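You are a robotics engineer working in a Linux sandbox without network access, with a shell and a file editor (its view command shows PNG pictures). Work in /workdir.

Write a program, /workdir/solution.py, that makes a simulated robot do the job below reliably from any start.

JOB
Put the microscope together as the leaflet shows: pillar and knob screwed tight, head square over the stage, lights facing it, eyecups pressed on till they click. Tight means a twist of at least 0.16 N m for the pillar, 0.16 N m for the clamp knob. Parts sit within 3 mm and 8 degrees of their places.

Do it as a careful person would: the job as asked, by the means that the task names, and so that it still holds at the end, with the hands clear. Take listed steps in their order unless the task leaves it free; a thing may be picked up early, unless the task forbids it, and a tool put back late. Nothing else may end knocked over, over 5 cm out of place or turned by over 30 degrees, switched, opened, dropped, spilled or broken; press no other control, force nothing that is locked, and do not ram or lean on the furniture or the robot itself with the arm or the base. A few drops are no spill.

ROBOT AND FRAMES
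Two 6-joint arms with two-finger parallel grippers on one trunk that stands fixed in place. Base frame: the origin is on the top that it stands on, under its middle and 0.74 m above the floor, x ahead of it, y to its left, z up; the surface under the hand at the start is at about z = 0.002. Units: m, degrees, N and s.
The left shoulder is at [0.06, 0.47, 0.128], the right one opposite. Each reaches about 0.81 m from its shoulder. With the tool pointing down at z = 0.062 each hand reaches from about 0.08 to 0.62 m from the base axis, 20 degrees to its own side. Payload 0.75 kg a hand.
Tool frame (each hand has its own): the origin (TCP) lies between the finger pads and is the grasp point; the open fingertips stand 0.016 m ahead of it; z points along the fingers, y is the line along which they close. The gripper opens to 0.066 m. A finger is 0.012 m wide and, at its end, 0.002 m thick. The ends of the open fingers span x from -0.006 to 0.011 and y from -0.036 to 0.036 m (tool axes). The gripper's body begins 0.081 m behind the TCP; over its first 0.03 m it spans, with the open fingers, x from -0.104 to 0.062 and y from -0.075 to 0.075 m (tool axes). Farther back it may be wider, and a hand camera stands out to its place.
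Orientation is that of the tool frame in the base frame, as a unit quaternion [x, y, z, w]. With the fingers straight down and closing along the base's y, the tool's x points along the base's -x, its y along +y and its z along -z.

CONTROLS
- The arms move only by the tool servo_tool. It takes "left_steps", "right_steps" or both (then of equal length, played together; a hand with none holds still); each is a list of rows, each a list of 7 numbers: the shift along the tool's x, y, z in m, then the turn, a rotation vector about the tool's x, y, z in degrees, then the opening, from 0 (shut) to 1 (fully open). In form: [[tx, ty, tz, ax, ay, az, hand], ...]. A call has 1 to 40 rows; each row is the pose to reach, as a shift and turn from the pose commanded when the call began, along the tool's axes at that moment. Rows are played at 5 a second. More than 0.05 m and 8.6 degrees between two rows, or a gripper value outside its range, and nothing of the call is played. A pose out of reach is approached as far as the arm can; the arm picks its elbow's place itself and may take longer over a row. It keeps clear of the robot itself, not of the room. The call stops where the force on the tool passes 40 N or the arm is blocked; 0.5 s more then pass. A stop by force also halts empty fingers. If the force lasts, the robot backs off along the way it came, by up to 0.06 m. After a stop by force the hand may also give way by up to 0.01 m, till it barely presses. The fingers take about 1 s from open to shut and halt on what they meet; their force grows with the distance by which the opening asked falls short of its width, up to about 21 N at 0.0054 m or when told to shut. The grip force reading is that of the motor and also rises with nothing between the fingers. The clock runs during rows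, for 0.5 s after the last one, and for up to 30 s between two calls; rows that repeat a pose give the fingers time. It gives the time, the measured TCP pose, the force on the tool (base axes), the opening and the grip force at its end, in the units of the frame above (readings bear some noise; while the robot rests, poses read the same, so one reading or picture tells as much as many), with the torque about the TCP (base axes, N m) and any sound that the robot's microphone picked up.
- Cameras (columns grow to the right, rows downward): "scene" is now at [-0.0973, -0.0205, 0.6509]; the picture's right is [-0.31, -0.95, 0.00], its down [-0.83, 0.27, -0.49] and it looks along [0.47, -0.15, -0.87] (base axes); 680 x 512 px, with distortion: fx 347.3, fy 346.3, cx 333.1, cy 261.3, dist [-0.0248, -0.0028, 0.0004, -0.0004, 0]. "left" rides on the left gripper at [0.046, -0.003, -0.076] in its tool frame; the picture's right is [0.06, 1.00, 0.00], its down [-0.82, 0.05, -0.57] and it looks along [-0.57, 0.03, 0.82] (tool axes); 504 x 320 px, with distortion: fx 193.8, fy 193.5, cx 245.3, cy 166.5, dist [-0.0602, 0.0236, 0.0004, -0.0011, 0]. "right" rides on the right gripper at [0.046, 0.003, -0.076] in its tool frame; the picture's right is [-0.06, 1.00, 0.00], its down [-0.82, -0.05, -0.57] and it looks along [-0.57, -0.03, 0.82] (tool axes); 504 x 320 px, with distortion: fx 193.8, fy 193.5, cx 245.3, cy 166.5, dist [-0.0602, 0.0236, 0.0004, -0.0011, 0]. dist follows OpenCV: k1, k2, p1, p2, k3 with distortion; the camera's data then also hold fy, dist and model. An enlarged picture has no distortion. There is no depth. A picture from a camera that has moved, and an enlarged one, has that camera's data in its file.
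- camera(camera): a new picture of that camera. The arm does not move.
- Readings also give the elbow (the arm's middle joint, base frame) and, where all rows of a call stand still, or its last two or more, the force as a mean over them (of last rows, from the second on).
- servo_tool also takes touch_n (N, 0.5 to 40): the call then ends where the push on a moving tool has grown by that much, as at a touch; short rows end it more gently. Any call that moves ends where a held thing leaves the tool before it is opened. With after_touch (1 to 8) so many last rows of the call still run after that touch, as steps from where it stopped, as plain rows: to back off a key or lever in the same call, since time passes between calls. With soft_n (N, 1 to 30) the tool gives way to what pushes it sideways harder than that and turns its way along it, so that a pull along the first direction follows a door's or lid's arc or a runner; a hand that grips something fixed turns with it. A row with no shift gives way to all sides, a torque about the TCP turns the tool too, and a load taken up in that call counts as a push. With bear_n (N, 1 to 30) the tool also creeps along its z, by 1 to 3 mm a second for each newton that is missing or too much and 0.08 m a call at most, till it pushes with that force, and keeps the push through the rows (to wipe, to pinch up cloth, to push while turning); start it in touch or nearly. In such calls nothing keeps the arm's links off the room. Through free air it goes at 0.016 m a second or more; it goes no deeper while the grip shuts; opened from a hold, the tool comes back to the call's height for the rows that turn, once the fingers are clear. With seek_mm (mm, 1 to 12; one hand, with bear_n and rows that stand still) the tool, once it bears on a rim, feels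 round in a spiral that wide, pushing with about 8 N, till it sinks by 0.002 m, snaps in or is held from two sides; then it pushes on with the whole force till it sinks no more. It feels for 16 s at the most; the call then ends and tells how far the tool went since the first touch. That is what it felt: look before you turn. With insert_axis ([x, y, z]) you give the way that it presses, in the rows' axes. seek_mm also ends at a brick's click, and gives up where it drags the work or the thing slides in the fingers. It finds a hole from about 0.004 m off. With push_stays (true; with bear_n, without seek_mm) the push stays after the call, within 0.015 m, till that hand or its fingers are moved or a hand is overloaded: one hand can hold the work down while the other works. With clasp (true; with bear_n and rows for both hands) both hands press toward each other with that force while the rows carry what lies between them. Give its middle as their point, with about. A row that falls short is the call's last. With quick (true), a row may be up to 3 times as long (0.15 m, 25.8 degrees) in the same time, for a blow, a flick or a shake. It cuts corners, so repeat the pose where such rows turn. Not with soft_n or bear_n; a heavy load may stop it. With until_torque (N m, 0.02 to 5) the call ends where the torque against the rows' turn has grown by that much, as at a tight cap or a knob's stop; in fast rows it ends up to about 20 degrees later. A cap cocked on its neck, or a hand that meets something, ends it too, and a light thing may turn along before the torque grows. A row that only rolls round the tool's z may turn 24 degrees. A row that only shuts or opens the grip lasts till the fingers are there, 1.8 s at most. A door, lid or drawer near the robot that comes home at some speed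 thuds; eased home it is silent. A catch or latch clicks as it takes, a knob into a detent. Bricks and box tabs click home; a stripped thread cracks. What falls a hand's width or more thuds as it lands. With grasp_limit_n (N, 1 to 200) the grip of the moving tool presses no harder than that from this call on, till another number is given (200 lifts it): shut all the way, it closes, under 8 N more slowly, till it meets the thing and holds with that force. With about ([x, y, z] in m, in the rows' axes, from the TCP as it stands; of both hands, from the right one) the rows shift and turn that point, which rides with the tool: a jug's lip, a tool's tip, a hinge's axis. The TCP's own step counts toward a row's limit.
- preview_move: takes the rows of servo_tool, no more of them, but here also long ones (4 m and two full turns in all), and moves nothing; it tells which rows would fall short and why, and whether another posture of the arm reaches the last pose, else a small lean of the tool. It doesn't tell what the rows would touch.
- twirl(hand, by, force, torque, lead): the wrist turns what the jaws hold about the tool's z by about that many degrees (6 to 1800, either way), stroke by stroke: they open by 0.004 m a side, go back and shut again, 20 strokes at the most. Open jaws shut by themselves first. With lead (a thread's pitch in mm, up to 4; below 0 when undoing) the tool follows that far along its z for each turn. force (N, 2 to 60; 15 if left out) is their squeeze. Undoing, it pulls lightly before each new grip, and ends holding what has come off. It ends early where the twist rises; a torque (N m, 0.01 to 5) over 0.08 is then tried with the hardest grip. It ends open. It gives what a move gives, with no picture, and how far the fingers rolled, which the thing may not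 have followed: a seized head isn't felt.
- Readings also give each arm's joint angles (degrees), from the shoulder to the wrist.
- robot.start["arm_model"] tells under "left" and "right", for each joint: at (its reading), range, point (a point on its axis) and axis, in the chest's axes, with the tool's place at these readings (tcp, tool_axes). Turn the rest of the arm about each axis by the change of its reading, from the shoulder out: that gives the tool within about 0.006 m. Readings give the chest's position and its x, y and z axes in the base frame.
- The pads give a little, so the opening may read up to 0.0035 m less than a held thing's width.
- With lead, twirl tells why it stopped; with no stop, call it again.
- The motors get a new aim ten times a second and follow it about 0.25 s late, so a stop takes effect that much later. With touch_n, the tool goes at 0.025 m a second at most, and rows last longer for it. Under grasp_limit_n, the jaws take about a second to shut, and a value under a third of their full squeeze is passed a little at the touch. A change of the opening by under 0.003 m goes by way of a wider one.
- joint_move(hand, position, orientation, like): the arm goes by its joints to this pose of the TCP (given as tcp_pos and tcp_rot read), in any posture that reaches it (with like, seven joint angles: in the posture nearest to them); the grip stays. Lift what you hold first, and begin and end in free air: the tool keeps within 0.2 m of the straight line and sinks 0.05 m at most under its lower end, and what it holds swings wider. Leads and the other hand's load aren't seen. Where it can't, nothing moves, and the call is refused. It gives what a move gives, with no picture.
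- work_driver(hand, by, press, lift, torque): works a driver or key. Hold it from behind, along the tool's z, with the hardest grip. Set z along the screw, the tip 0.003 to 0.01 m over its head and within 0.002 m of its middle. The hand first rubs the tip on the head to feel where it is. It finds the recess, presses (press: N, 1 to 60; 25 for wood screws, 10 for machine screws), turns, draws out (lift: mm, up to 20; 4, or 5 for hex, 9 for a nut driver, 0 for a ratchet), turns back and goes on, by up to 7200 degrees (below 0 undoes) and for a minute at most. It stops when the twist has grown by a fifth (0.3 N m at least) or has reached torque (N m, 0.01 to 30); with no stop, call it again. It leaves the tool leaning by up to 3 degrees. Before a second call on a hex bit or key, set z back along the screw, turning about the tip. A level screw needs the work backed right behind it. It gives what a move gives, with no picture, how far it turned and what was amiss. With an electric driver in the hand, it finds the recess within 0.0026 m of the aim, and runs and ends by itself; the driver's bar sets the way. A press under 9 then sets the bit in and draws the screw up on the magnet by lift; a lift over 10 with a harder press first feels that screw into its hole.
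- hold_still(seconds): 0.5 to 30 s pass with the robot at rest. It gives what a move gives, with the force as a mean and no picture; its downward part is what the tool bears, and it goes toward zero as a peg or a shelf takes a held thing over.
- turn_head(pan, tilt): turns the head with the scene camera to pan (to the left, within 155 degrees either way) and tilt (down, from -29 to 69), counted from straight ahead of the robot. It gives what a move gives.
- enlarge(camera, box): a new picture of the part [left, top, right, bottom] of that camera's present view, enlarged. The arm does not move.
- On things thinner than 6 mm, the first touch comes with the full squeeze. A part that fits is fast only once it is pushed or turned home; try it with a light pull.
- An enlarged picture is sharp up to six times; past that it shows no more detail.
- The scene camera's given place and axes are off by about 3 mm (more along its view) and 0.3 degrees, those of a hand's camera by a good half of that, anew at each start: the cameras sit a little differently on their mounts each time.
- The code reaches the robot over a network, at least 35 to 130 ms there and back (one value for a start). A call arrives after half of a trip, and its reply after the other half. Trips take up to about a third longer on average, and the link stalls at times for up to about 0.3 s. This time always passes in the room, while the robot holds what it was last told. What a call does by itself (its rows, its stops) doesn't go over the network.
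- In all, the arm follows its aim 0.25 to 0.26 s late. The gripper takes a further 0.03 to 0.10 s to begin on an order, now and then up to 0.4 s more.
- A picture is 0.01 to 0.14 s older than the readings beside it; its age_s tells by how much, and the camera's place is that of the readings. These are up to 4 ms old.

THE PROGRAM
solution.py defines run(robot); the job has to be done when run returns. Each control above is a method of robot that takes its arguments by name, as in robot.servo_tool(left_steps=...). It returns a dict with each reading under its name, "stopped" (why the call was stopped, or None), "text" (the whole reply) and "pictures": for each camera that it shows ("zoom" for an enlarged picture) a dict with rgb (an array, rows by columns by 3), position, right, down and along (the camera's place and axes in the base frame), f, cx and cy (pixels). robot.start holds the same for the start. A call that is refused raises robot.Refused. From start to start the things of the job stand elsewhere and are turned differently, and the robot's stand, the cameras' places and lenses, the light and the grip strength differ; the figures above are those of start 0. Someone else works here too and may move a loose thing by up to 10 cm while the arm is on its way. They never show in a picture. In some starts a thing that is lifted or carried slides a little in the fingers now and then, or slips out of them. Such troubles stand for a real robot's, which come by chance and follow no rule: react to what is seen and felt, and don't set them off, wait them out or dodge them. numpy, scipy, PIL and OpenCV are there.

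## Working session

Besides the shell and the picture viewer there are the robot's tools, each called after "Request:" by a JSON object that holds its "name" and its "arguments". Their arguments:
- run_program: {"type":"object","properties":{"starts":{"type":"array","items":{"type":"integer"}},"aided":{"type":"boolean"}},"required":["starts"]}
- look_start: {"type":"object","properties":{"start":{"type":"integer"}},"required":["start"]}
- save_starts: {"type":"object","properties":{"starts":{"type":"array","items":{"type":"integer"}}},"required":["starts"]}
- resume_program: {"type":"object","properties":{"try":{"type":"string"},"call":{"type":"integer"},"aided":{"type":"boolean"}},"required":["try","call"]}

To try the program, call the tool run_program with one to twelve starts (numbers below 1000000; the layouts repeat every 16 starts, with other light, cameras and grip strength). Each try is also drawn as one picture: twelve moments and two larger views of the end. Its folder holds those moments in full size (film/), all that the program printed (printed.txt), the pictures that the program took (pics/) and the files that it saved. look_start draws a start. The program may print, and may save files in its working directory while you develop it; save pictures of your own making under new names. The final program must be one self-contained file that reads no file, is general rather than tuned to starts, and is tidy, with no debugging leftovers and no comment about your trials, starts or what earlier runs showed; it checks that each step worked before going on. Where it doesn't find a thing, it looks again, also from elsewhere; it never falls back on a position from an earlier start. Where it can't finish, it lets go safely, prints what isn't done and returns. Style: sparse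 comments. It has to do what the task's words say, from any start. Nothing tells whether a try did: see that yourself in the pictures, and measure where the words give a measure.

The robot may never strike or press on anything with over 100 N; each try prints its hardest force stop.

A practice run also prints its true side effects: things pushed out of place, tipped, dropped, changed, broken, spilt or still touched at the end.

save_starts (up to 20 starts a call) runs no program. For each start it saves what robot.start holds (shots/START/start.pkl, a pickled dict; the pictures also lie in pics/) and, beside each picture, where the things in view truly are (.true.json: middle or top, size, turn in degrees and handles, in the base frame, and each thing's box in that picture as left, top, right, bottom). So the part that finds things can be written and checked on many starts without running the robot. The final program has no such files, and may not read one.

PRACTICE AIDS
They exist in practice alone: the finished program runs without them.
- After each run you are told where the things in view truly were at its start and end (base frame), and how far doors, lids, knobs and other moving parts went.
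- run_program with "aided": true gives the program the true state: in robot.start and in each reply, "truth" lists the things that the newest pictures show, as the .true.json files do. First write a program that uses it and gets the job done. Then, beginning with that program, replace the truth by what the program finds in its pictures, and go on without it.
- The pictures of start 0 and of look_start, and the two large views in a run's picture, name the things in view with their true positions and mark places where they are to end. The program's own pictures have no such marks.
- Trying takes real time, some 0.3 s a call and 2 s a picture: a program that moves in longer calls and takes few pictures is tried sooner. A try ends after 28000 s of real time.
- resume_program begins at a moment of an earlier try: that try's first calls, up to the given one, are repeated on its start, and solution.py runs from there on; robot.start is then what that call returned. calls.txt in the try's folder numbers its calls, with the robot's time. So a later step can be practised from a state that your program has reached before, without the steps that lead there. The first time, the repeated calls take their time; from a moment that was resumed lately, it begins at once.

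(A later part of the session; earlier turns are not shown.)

View /tmp/b.png

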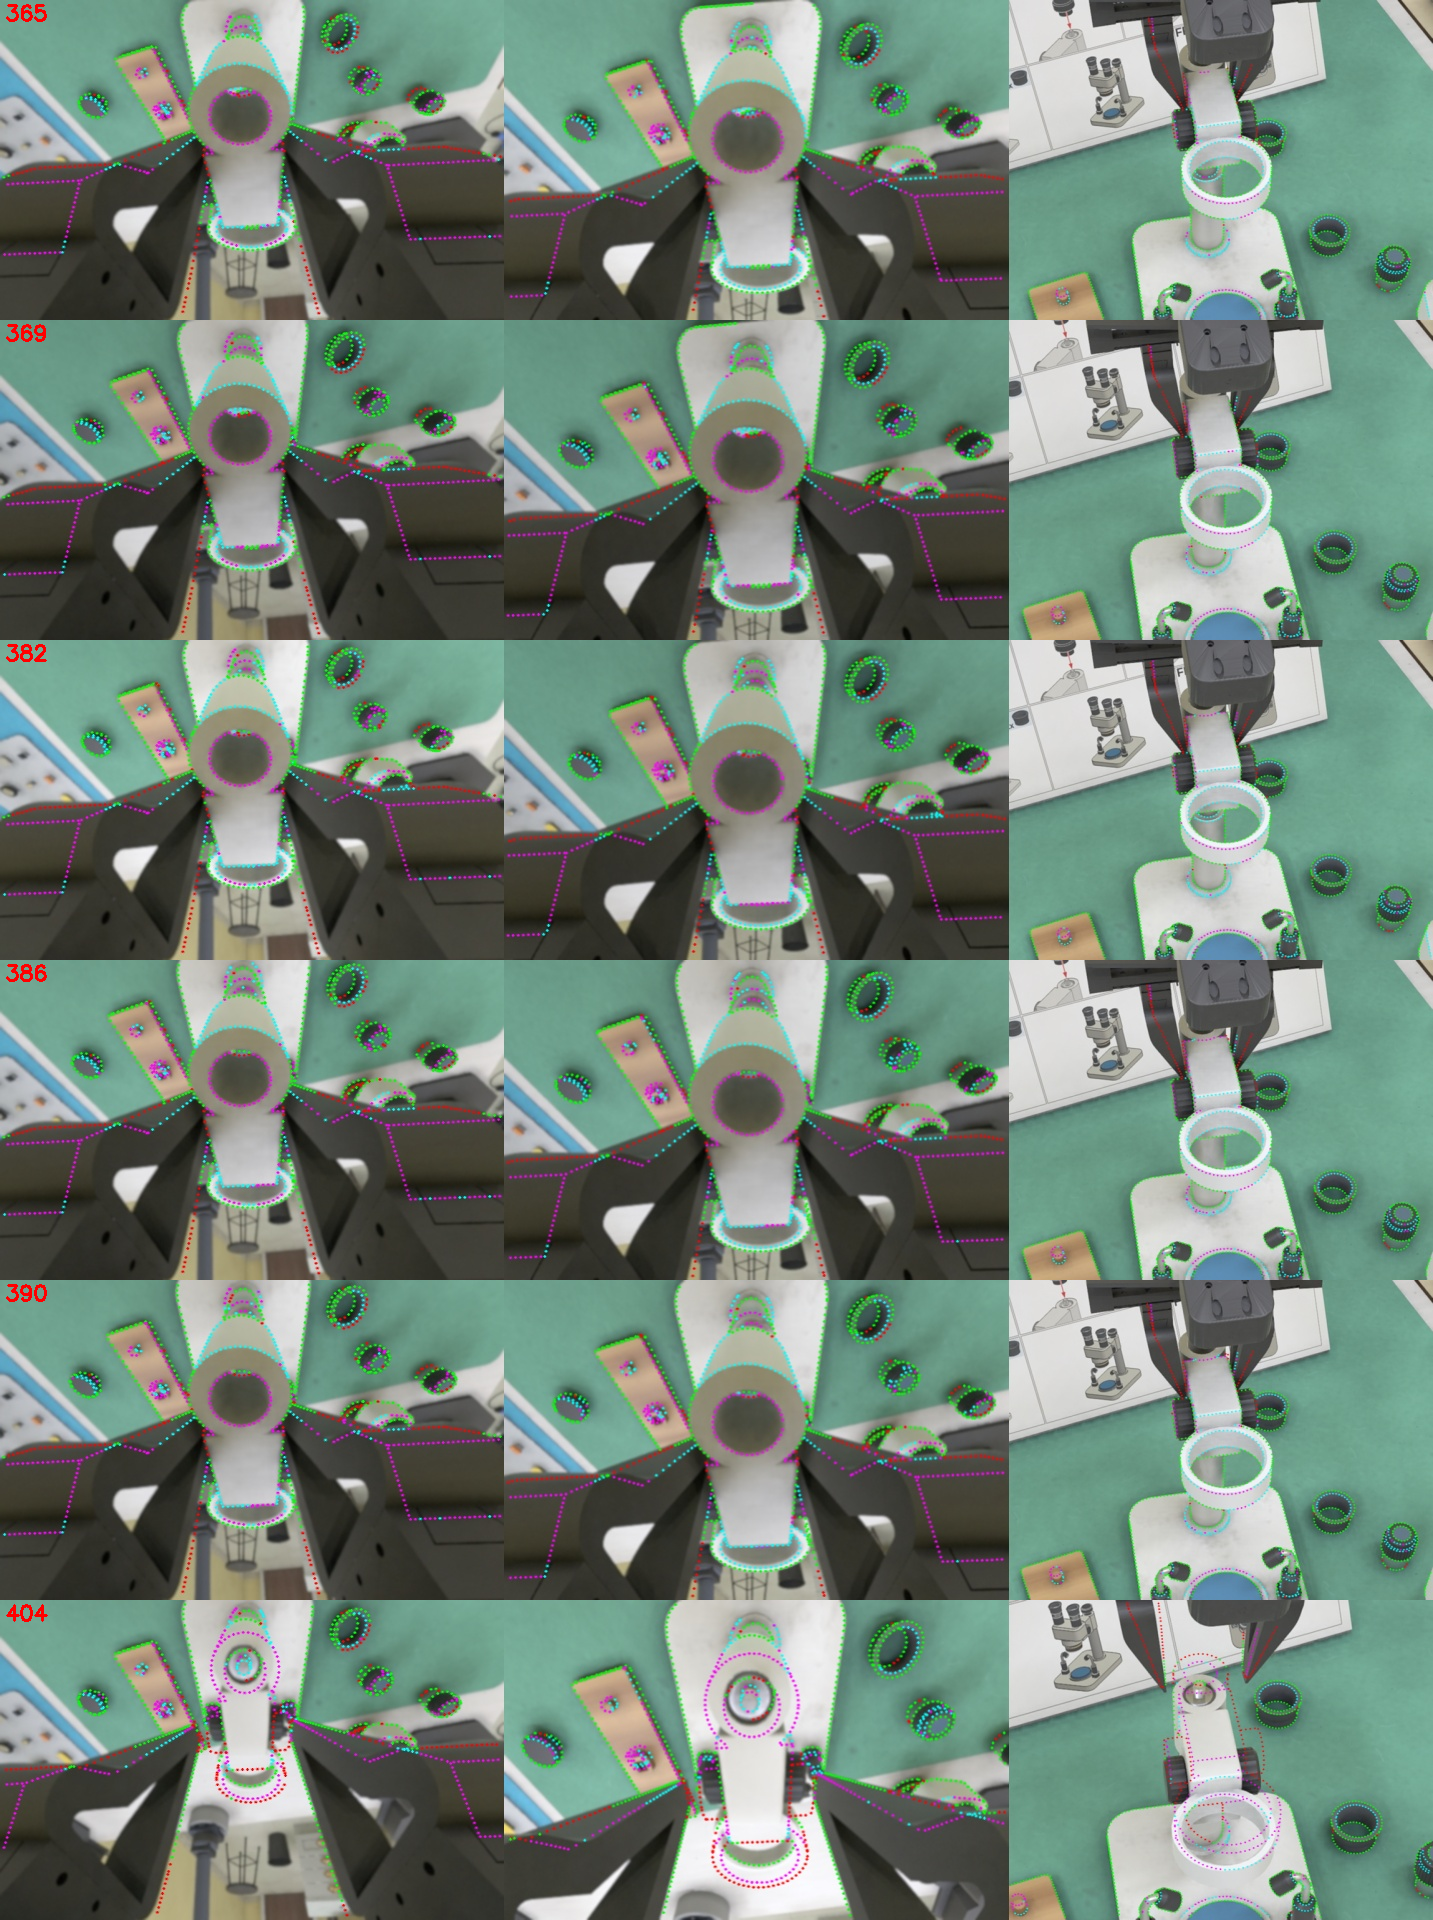

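View /tmp/a.png

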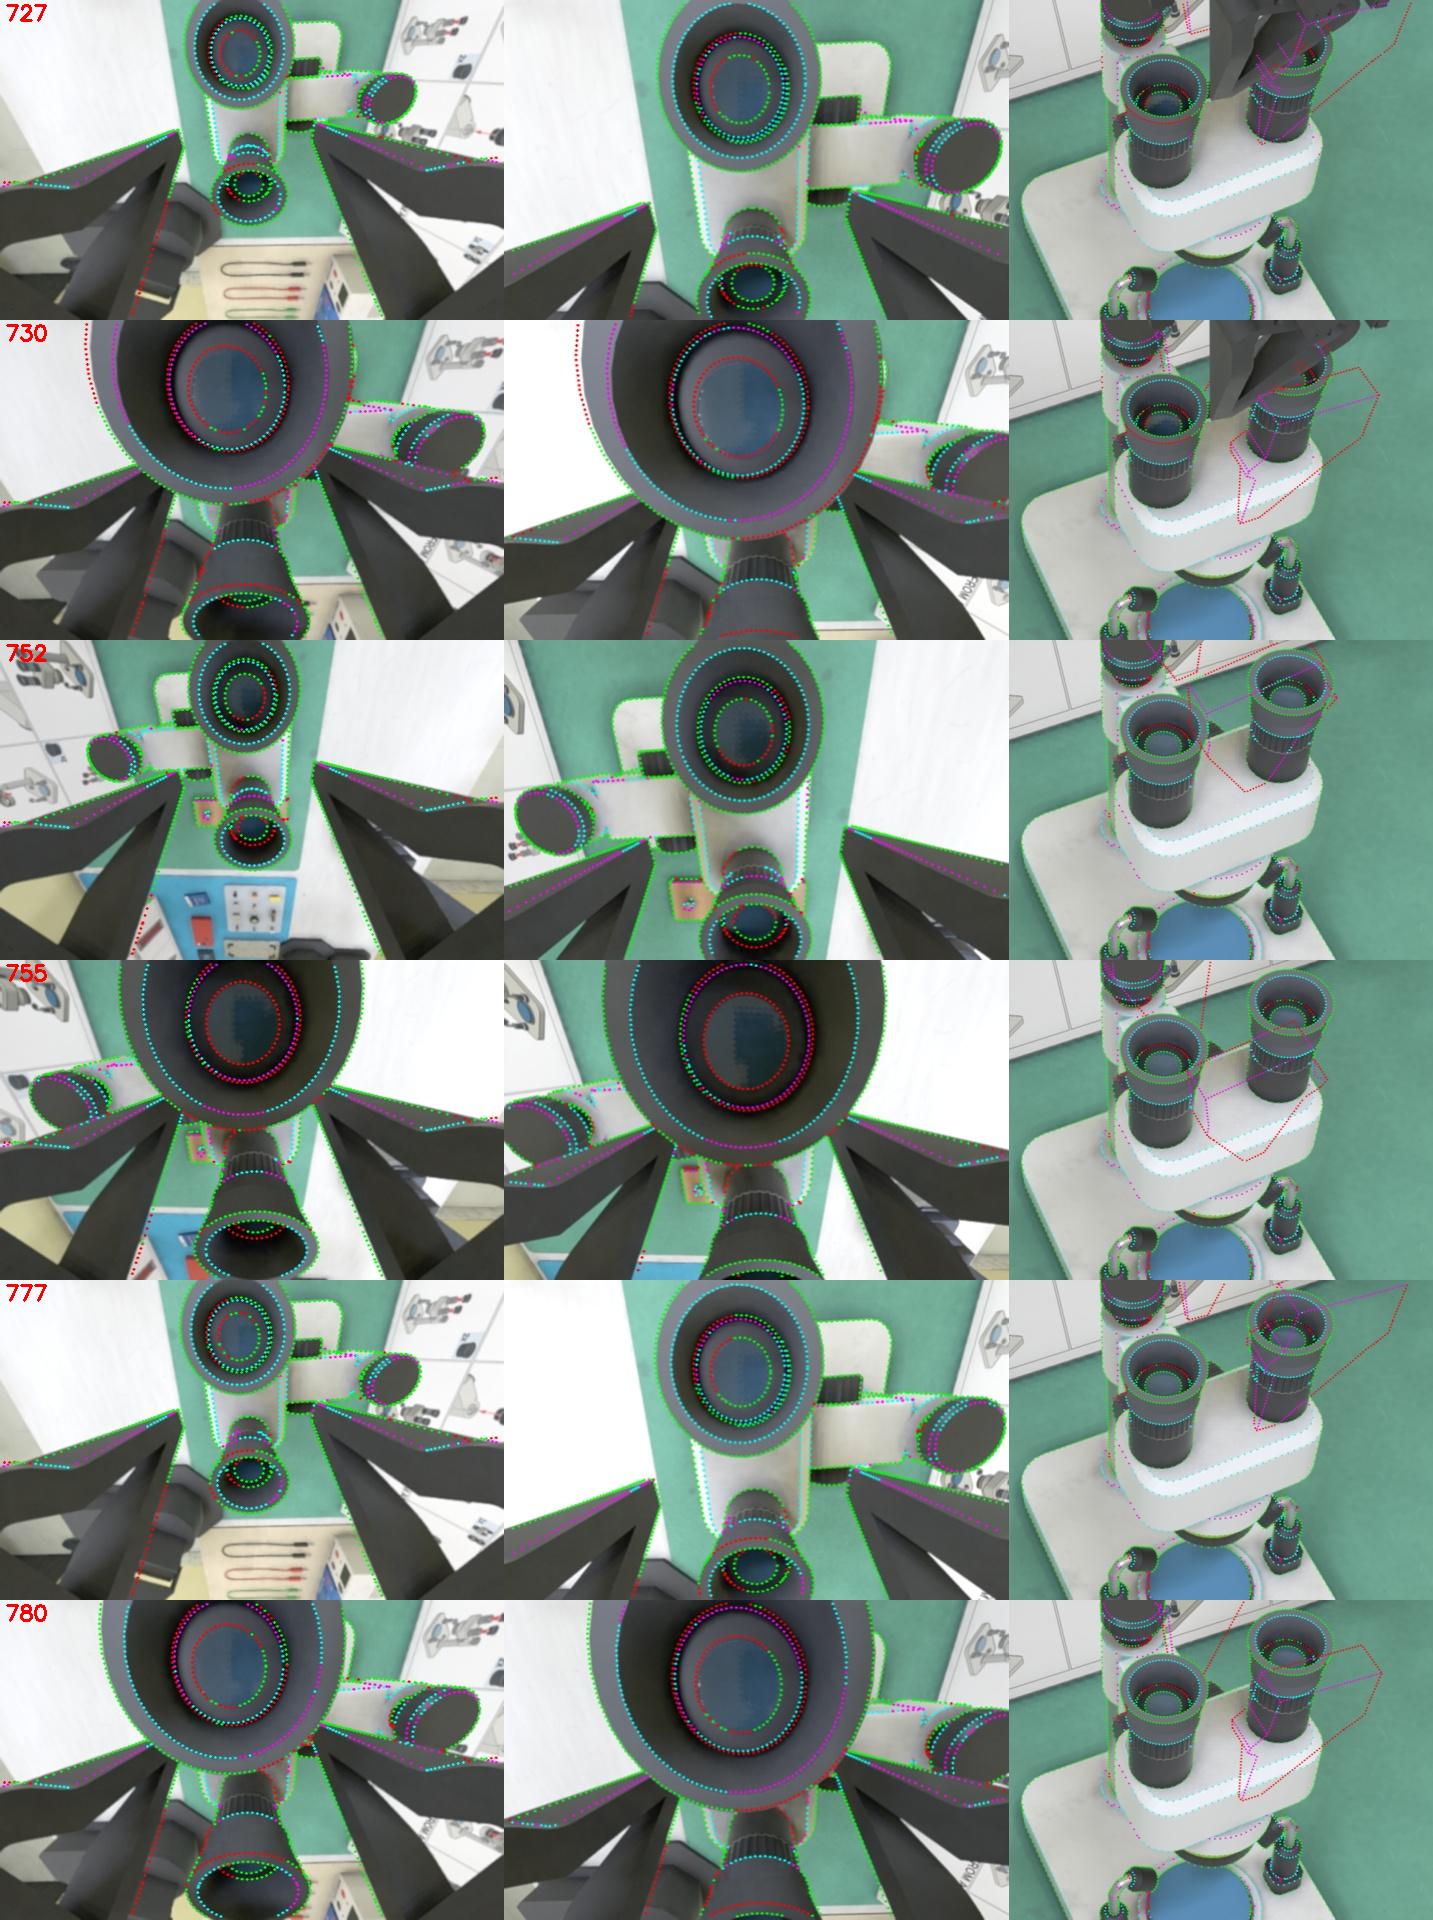

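```bash
cd /workdir; ls; wc -l src/*.py dev/*; df -h /workdir | tail -1; ls runs | tail -20
```

```text
__pycache__
dev
pics
runs
shots
solution.py
src
start0
     98 src/a_geom.py
     40 src/b_kin.py
    162 src/c_mesh.py
     70 src/d_parts.py
    223 src/e_view.py
    172 src/f_scan.py
    222 src/g_arm.py
    287 src/h_plan.py
    294 src/i_bench.py
    181 src/j_hands.py
    340 src/k_job.py
    281 dev/ba.pkl
     65 dev/ba.py
    258 dev/ba0.pkl
     53 dev/ba_init.py
     16 dev/ba_show.py
      2 dev/build.sh
     68 dev/collect1.py
     55 dev/collect2.py
     29 dev/exp1.py
    138 dev/hook.py
   3907 dev/layout0.pkl
   4392 dev/layout1.pkl
   4301 dev/layout10.pkl
   3831 dev/layout11.pkl
   4389 dev/layout12.pkl
   4309 dev/layout13.pkl
   3841 dev/layout14.pkl
   4329 dev/layout15.pkl
   4255 dev/layout2.pkl
   3916 dev/layout3.pkl
   4280 dev/layout4.pkl
   4166 dev/layout5.pkl
   4287 dev/layout6.pkl
   4307 dev/layout7.pkl
   3856 dev/layout8.pkl
      3 dev/lg.sh
     28 dev/lib.py
      9 dev/looks.py
     23 dev/mk_layouts.py
     45 dev/models.py
     24 dev/off.py
      7 dev/respot.py
     11 dev/sheet.py
      8 dev/sub.py
     19 dev/t_plan.py
     18 dev/t_scan.py
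     27 dev/x.py
  65642 total
/dev/vda        252G  4.4G   77G   6% /
013_start12
014_start12
015_start12
016_start12
017_start12
018_start28
018_start4
019_start12
019_start2
019_start3
020_start12
020_start2
021_start2
022_start2
023_start2
024_start2
025_start2
025_start3
025_start6
025_start9
```

```bash
cd /workdir; cat src/a_geom.py src/b_kin.py src/c_mesh.py src/d_parts.py
```

```text
import itertools
from copy import copy
from functools import cached_property

import cv2
import numpy as np
from scipy.spatial import cKDTree
from scipy.spatial.transform import Rotation

MM = 0.001
EX, EY, EZ = np.eye(3)


def vec(*a):
    return np.array(a, float)


def unit(v):
    return v / (np.linalg.norm(v, axis=-1, keepdims=True) + 1e-12)


def norm(v):
    return float(np.linalg.norm(v))


def rot(axis, degrees=None):
    v = np.asarray(axis, float)
    return cv2.Rodrigues(v if degrees is None else unit(v) * np.radians(degrees))[0]


def rotvec(R):
    return Rotation.from_matrix(R[:3, :3]).as_rotvec()


def pose(R=None, p=None):
    T = np.eye(4)
    if R is not None:
        T[:3, :3] = R[:3, :3]
    if p is not None:
        T[:3, 3] = p
    return T


def shift(*p):
    return pose(p=np.ravel(p))


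def inv(T):
    return pose(T[:3, :3].T, -T[:3, :3].T @ T[:3, 3])


def apply(T, points):
    return points @ T[:3, :3].T + T[:3, 3]


def gap(A, B):
    """Shift and turn (rotation vector) that take pose A to pose B, in the base's axes."""
    return np.r_[B[:3, 3] - A[:3, 3], rotvec(B[:3, :3] @ A[:3, :3].T)]


def moved(T, d):
    return pose(rot(d[3:]) @ T[:3, :3], T[:3, 3] + d[:3])


def turned(T, axis, degrees, about=None):
    about = T[:3, 3] if about is None else about
    R = rot(axis, degrees)
    return pose(R, about - R @ about) @ T


def angle(a, b):
    return float(np.degrees(np.arccos(np.clip(unit(a) @ unit(b), -1, 1))))


def swing(a, b):
    """The least rotation that takes direction a to direction b."""
    axis = np.cross(a, b)
    if norm(axis) < 1e-9:
        axis = np.cross(a, EX if abs(unit(a)[0]) < 0.9 else EY)
    return rot(axis, angle(a, b))


def heading(v):
    return float(np.degrees(np.arctan2(v[1], v[0])))


def level(degrees):
    return vec(np.cos(np.radians(degrees)), np.sin(np.radians(degrees)), 0)


def wrap(degrees):
    return (degrees + 180) % 360 - 180


def tool_axes(along, closing):
    z = unit(along)
    y = unit(closing - z * (closing @ z))
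    return np.column_stack([np.cross(y, z), y, z])


SHOULDER = {'left': vec(0.06, 0.47, 0.128), 'right': vec(0.06, -0.47, 0.128)}
UPPER_ARM, FOREARM, HAND = vec(0.06, 0, 0.3), 0.3, 0.2
LIMITS = np.array([[-175, 175], [-104, 70], [2, 178], [-175, 175], [-105, 126], [-175, 175]], float)
MIRROR = {'left': vec(-1, 1, 1, -1, 1, -1), 'right': np.ones(6)}
FLANGE = np.column_stack([-EZ, EY, EX])


def chain(side, q):
    """The tool's pose, and each joint's place and axis, at joint angles q."""
    R0 = rot(EZ, q[0])
    R2 = R0 @ rot(EY, q[1] + q[2] - 90)
    R4 = R2 @ rot(EX, q[3]) @ rot(EY, q[4])
    shoulder = SHOULDER[side]
    elbow = shoulder + R0 @ rot(EY, q[1]) @ UPPER_ARM
    wrist = elbow + FOREARM * R2[:, 0]
    tool = pose(R4 @ rot(EX, q[5]) @ FLANGE, wrist + HAND * R4[:, 0])
    places = np.array([shoulder, shoulder, elbow, wrist, wrist, wrist])
    return tool, places, np.array([EZ, R0[:, 1], R0[:, 1], R2[:, 0], R4[:, 1], R4[:, 0]])


def jacobian(side, q):
    T, places, axes = chain(side, q)
    return np.radians(np.vstack([np.cross(axes, T[:3, 3] - places).T, axes.T]))


def joints_for(side, R, p):
    """Joint angles for tool poses (elbow up, wrist bent down); NaN where they are too far."""
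    x, y, z = np.moveaxis(p - HAND * R[..., 2] - SHOULDER[side], -1, 0)
    upper, d, lean = norm(UPPER_ARM), np.sqrt(x * x + y * y + z * z), np.arctan2(UPPER_ARM[0], UPPER_ARM[2])
    d = np.where((d > 0.1) & (d < upper + FOREARM - 0.002), d, np.nan)
    q0 = np.arctan2(y, x)
    q1 = np.arctan2(np.hypot(x, y), z) - np.arccos((upper ** 2 + d ** 2 - FOREARM ** 2) / (2 * upper * d)) - lean
    q2 = np.arccos((d ** 2 - upper ** 2 - FOREARM ** 2) / (2 * upper * FOREARM)) + lean
    along = np.stack([np.cos(q0) * np.sin(q1 + q2), np.sin(q0) * np.sin(q1 + q2), np.cos(q1 + q2)], -1)
    across = np.stack([-np.sin(q0), np.cos(q0), 0 * q0], -1)
    M = np.stack([along, across, np.cross(along, across)], -2) @ R @ FLANGE.T
    return np.degrees(np.stack([q0, q1, q2, np.arctan2(M[..., 1, 0], -M[..., 2, 0]), np.arccos(np.clip(M[..., 0, 0], -1, 1)),
                                np.arctan2(M[..., 0, 1], M[..., 0, 2])], -1))


# ---------------------------------------------------------------- shapes

BLUE, BLACK, GREY, WOOD, WHITE, STEEL, ROBOT, NOTHING = range(8)


def piece(profile, colour, at=None, half=(0, 0), sides=32):
    """The surface that a profile of (r, z) points in mm sweeps round an axis, or round a rectangle."""
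    if any(half):
        arc = np.linspace(0, 90, sides // 4 + 1)
        turn = np.radians(np.concatenate([arc + 90 * k for k in range(4)]))
        corner = np.repeat([[1, 1], [-1, 1], [-1, -1], [1, -1]], len(arc), 0) * vec(*half)
    else:
        turn = np.linspace(0, 2 * np.pi, sides, endpoint=False)
        corner = np.zeros((sides, 2))
    outward = np.column_stack([np.cos(turn), np.sin(turn)])
    rings = np.array([np.column_stack([(corner + r * outward) * (r != 0), 0 * turn + z]) for r, z in profile])
    if at is not None:
        rings = apply(at, rings)
    return rings * MM, np.broadcast_to(colour, len(profile) - 1)


def rod(a, b, r, colour, sides=12):
    a, b = vec(*a), vec(*b)
    return piece([(0, 0), (r, 0), (r, norm(b - a)), (0, norm(b - a))], colour, pose(swing(EZ, b - a), a), sides=sides)


def loft(sections, colour):
    """A solid through rectangles (z, x0, x1, y0, y1) in mm, given from the lowest up."""
    rings = np.array([[(x1, y1, z), (x0, y1, z), (x0, y0, z), (x1, y0, z)] for z, x0, x1, y0, y1 in sections], float)
    caps = [np.tile(rings[k].mean(0), (1, 4, 1)) for k in (0, -1)]
    return np.concatenate([caps[0], rings, caps[1]]) * MM, [colour] * (len(sections) + 1)


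def block(low, high, colour):
    return loft([(z, low[0], high[0], low[1], high[1]) for z in (low[2], high[2])], colour)


class Mesh:
    def __init__(self, *pieces):
        points, quads, colours, edges, self.groups = [], [], [], [], []
        v0 = f0 = 0
        for rings, colour in pieces:
            m, n = rings.shape[:2]
            v = v0 + np.arange(m * n).reshape(m, n)
            f = f0 + np.arange((m - 1) * n).reshape(m - 1, n)
            w = np.roll(v, -1, 1)
            points.append(rings.reshape(-1, 3))
            quads.append(np.stack([v[:-1], w[:-1], w[1:], v[1:]], -1).reshape(-1, 4))
            colours.append(np.repeat(colour, n))
            one = np.ones_like(f)
            edges.append(np.stack([v[:-1], w[:-1], np.roll(f, 1, 0), f, one], -1).reshape(-1, 5))
            edges.append(np.stack([v[:-1], v[1:], np.roll(f, 1, 1), f, 0 * one], -1).reshape(-1, 5))
            self.groups.append(slice(f0, f0 + f.size))
            v0, f0 = v0 + v.size, f0 + f.size
        self.points, self.quads, self.colours = map(np.concatenate, (points, quads, colours))
        q = self.corners = self.points[self.quads]
        cross = np.cross(q[:, 2] - q[:, 0], q[:, 3] - q[:, 1])
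        self.areas = np.linalg.norm(cross, axis=1) / 2
        self.normals = cross / (2 * self.areas[:, None] + 1e-30)
        e = np.concatenate(edges)
        self.edges = e = e[np.linalg.norm(self.points[e[:, 0]] - self.points[e[:, 1]], axis=1) > 0.05 * MM]
        bend = np.sum(self.normals[e[:, 2]] * self.normals[e[:, 3]], 1)
        self.sharp = (bend < 0.8) | (self.colours[e[:, 2]] != self.colours[e[:, 3]])
        self.balls = []
        for g in self.groups:
            p = q[g].reshape(-1, 3)
            middle = (p.min(0) + p.max(0)) / 2
            self.balls.append((middle, np.linalg.norm(p - middle, axis=1).max()))
        self.middle = (self.points.min(0) + self.points.max(0)) / 2
        self.radius = np.linalg.norm(self.points - self.middle, axis=1).max()

    def dots(self, spacing):
        """Points about that far apart all over the surface."""
        points = []
        for a, b, c, d in self.corners[self.areas > 0]:
            s, t = (np.linspace(0, 1, int(1.5 * max(norm(e), norm(f)) / spacing) + 2) for e, f in ((b - a, c - d), (d - a, c - b)))
            s, t = s[:, None, None], t[:, None]
            points.append(((a + s * (b - a)) * (1 - t) + (d + s * (c - d)) * t).reshape(-1, 3))
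        points = np.concatenate(points)
        return points[np.unique(np.round(points / spacing), axis=0, return_index=True)[1]]

    @cached_property
    def skin(self):
        return self.dots(3 * MM)

    def facing(self, eye):
        return np.sum(self.normals * (eye - self.corners[:, 0]), 1) > 0

    def cast(self, eye, rays):
        """Distance to the first face along each unit ray, and that face's number."""
        depth, face = np.full(len(rays), np.inf), np.zeros(len(rays), int)
        front = self.facing(eye)
        for group, (middle, radius) in zip(self.groups, self.balls):
            to = middle - eye
            near = np.flatnonzero(to @ to - np.maximum(rays @ to, 0) ** 2 < radius ** 2)
            faces = group.start + np.flatnonzero(front[group])
            if not len(near) or not len(faces):
                continue
            q = self.corners[faces] - eye
            walls = np.cross(q, np.roll(q, -1, 1))
            d = rays[near]
            inside = d @ walls[:, 0].T <= 1e-15
            for k in (1, 2, 3):
                inside &= d @ walls[:, k].T <= 1e-15
            i, j = np.nonzero(inside)
            n = self.normals[faces[j]]
            t = np.sum(n * q[j, 0], 1) / np.minimum(np.sum(n * d[i], 1), -1e-9)
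            order = np.argsort(-t)
            order = order[t[order] < depth[near[i[order]]]]
            depth[near[i[order]]], face[near[i[order]]] = t[order], faces[j[order]]
        return depth, face

    def outline(self, eye):
        front = self.facing(eye)
        a, b = front[self.edges[:, 2]], front[self.edges[:, 3]]
        return self.edges[(a != b) | (a & b & self.sharp), :2]


class Body:
    """A rigid thing or a camera, placed on its parent or else in the base frame."""

    def __init__(self, mesh=None, local=None, parent=None, kind=None):
        self.mesh, self.parent, self.kind = mesh, parent, kind
        self.local = np.eye(4) if local is None else local

    @property
    def T(self):
        return self.local if self.parent is None else self.parent.T @ self.local

    @T.setter
    def T(self, T):
        self.local = T if self.parent is None else inv(self.parent.T) @ T

    @property
    def middle(self):
        return apply(self.T, self.mesh.middle)

    def attach(self, parent):
        T = self.T
        self.parent = parent
        self.T = T

    def rides_on(self, other):
        return self is other or (self.parent is not None and self.parent.rides_on(other))


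def cast(bodies, eye, rays):
    """Distance, colour, normal and body number of what each ray meets first."""
    depth, colour = np.full(len(rays), np.inf), np.full(len(rays), NOTHING)
    normal, who = np.zeros((len(rays), 3)), np.full(len(rays), -1)
    for k, body in enumerate(bodies):
        T, mesh = body.T, body.mesh
        to = apply(T, mesh.middle) - eye
        near = np.flatnonzero(to @ to - np.maximum(rays @ to, 0) ** 2 < mesh.radius ** 2)
        if len(near):
            t, face = mesh.cast(apply(inv(T), eye), rays[near] @ T[:3, :3])
            first = t < depth[near]
            i, face = near[first], face[first]
            depth[i], colour[i], normal[i], who[i] = t[first], mesh.colours[face], mesh.normals[face] @ T[:3, :3].T, k
    return depth, colour, normal, who


# ---------------------------------------------------------------- the parts (sizes in mm)

STAGE, STUD, SOCKET, TUBE = -35.1, 61.9, 54.1, 31.0
NECK = [(0, 0, 36.8), (0, 0, 54.2), (3.9, 0, 62.3), (10, 0, 64.6)]


def socket(x, y, foot, top, colour):
    walls = [piece([(r, z)], colour, shift(x, y, 0), (half - r,) * 2, 12)[0]
             for r, half, z in ((5.5, 9.9, foot), (5.5, 9.9, top), (0.8, 6.7, top), (0.1, 5.2, top - 1.5), (0.1, 5.2, foot))]
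    return np.concatenate(walls), [colour] * 4


MESHES = {
    'base': Mesh(
        piece([(0, 0), (21.6, 0), (21.6, 17), (0, 17)], WHITE, half=(48.4, 71.4), sides=16),
        piece([(36, 17), (36, 21), (32, 21), (30.5, 19.5), (30.5, 18.5), (0, 18.5)], [WHITE] * 4 + [BLACK], shift(0, STAGE, 0)),
        piece([(20.2, 17), (20.2, 20), (4.6, 20), (4.6, 30), (0, 30)], [WHITE, WHITE, STEEL, STEEL], shift(0, STUD, 0), sides=24),
        *[socket(x, STAGE, 17, 28.4, BLACK) for x in (-SOCKET, SOCKET)]),
    'plate': Mesh(piece([(0, 0), (29.8, 0), (29.8, 8), (0, 8)], BLUE, sides=48)),
    'light': Mesh(
        block((-4.75, -4.75, 0), (4.75, 4.75, 10), STEEL),
        piece([(0, 10), (7.8, 10), (7.8, 33.9), (5, 36.8), (0, 36.8)], BLACK, sides=24),
        *[rod(a, b, 2.8, STEEL) for a, b in zip(NECK, NECK[1:])],
        piece([(0, 0), (4.4, 0), (6.9, 4.1), (6.9, 14.8), (5, 14.8), (0, 14.8)], [BLACK] * 4 + [STEEL],
              pose(rot(EY, 128), (9.2, 0, 64.8)), sides=24)),
    'pillar': Mesh(piece([(0, 0), (15, 0), (15, 95), (10, 95), (10, 138), (3.6, 138), (3.6, 148), (0, 148)], STEEL)),
    'bracket': Mesh(
        piece([(10.2, 0), (17, 0), (17, 44.5), (10.2, 44.5), (10.2, 0)], WHITE, shift(0, STUD - STAGE, 0)),
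        piece([(25.3, 13.5), (31, 13.5), (31, 30), (25.3, 30), (25.3, 13.5)], WHITE),
        block((-15.8, 28.4, 1), (15.8, 82.5, 43.4), WHITE),
        *[rod((s * 15.9, 47.3, 23.6), (s * 28.5, 47.3, 23.6), 13.8, BLACK, 24) for s in (-1, 1)]),
    'knob': Mesh(piece([(0, 0), (9.9, 0), (9.9, 12.1), (16.6, 12.1), (16.6, 21.2), (14.9, 23), (0, 23)], BLACK)),
    'head': Mesh(
        piece([(0, 0), (24.3, 0), (24.3, 10.5), (24.3, 15), (24.3, 42.3)], [BLACK, BLACK, WOOD, BLACK]),
        piece([(0, 42.3), (16, 42.3), (16, 74.6), (11, 79.7), (0, 79.7)], WHITE, half=(32, 11.5), sides=16),
        *[piece([(14.9, 79.7), (14.9, 103), (12.6, 103), (11.6, 101), (11.6, 81), (0, 81)], BLACK, shift(x, 0, 0))
          for x in (-TUBE, TUBE)]),
    'eyepiece': Mesh(piece([(0, 0), (11.35, 0), (11.35, 18.8), (14.7, 18.8), (14.7, 32.8), (12.9, 32.8), (12.9, 37.3),
                            (11.8, 39.2), (8, 39.2), (0, 39.2)], [STEEL] * 2 + [BLACK] * 6 + [BLUE])),
    'eyecup': Mesh(piece([(13.8, 0), (16.5, 0), (16.5, 5), (19, 18.8), (15.5, 18.8), (13.8, 5), (13.8, 0)],
                         [GREY, BLACK, BLACK, GREY, GREY, GREY])),
    'rack': Mesh(
        piece([(0, 0), (3, 0), (3, 10), (0, 10)], WOOD, half=(25, 82), sides=8),
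        *[socket(0, y, 10, 22, WOOD) for y in (-55, 7)], rod((0, 62, 10), (0, 62, 22), 5, WOOD)),
}
COUNT = {'base': 1, 'head': 1, 'bracket': 1, 'rack': 1, 'pillar': 1, 'plate': 1, 'eyepiece': 2, 'eyecup': 2, 'knob': 1, 'light': 2}
ROUND = ('plate', 'pillar', 'knob', 'eyepiece', 'eyecup')

# The directions in a part that can point up when it rests: the usual ones, and those after a fall.
USUAL = {kind: [EZ] for kind in COUNT} | {
    'pillar': [EZ, vec(1, 0, 0)],
    'light': [vec(-0.96, 0, 0.28)] + [vec(x, s * y, z) for x, y, z in ((-0.07, 1, 0.02), (-0.7, 0.7, 0.1), (0.6, 0.8, 0)) for s in (-1, 1)]}
FALLEN = {
    'eyepiece': [vec(1, 0, -0.17), vec(1, 0, 0), -EZ], 'eyecup': [vec(1, 0, -0.13), -EZ], 'knob': [vec(1, 0, -0.5), EX, -EZ],
    'head': [EY, -EY, -EZ], 'bracket': [-EZ, vec(1, 0.15, 0), vec(-1, 0.15, 0)]}

FINGER = [(-81, -25, 22, 5.7, 21.5), (-61, -25, 23, 5.7, 21.5), (-54, -26, 29, 5, 21), (-47, -24, 27, 4.4, 19),
          (-41, -22, 20.5, 3.8, 17), (16.3, -2.5, 7.7, 0, 2.6)]
FINGERS = [Mesh(loft(FINGER, ROBOT)), Mesh(loft([(z, x0, x1, -y1, -y0) for z, x0, x1, y0, y1 in FINGER], ROBOT))]
PALM = Mesh(block((-32, -75, -111), (32, 75, -81), ROBOT), block((30, -16, -111), (62, 16, -64), ROBOT),
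            block((-104, -30, -155), (-30, 30, -88), ROBOT), block((-45, -45, -240), (45, 45, -111), ROBOT))
LINK = Mesh(rod((0, 0, -50), (0, 0, 350), 60, ROBOT))


def resting(kind, up, yaw=0.0, at=(0, 0), floor=0.001):
    """The pose of a part that lies on the floor with its middle over a point."""
    mesh, R = MESHES[kind], rot(EZ, yaw) @ swing(up, EZ)
    return pose(R, np.r_[at[:2] - (R @ mesh.middle)[:2], floor - (mesh.points @ R[2]).min()])
```

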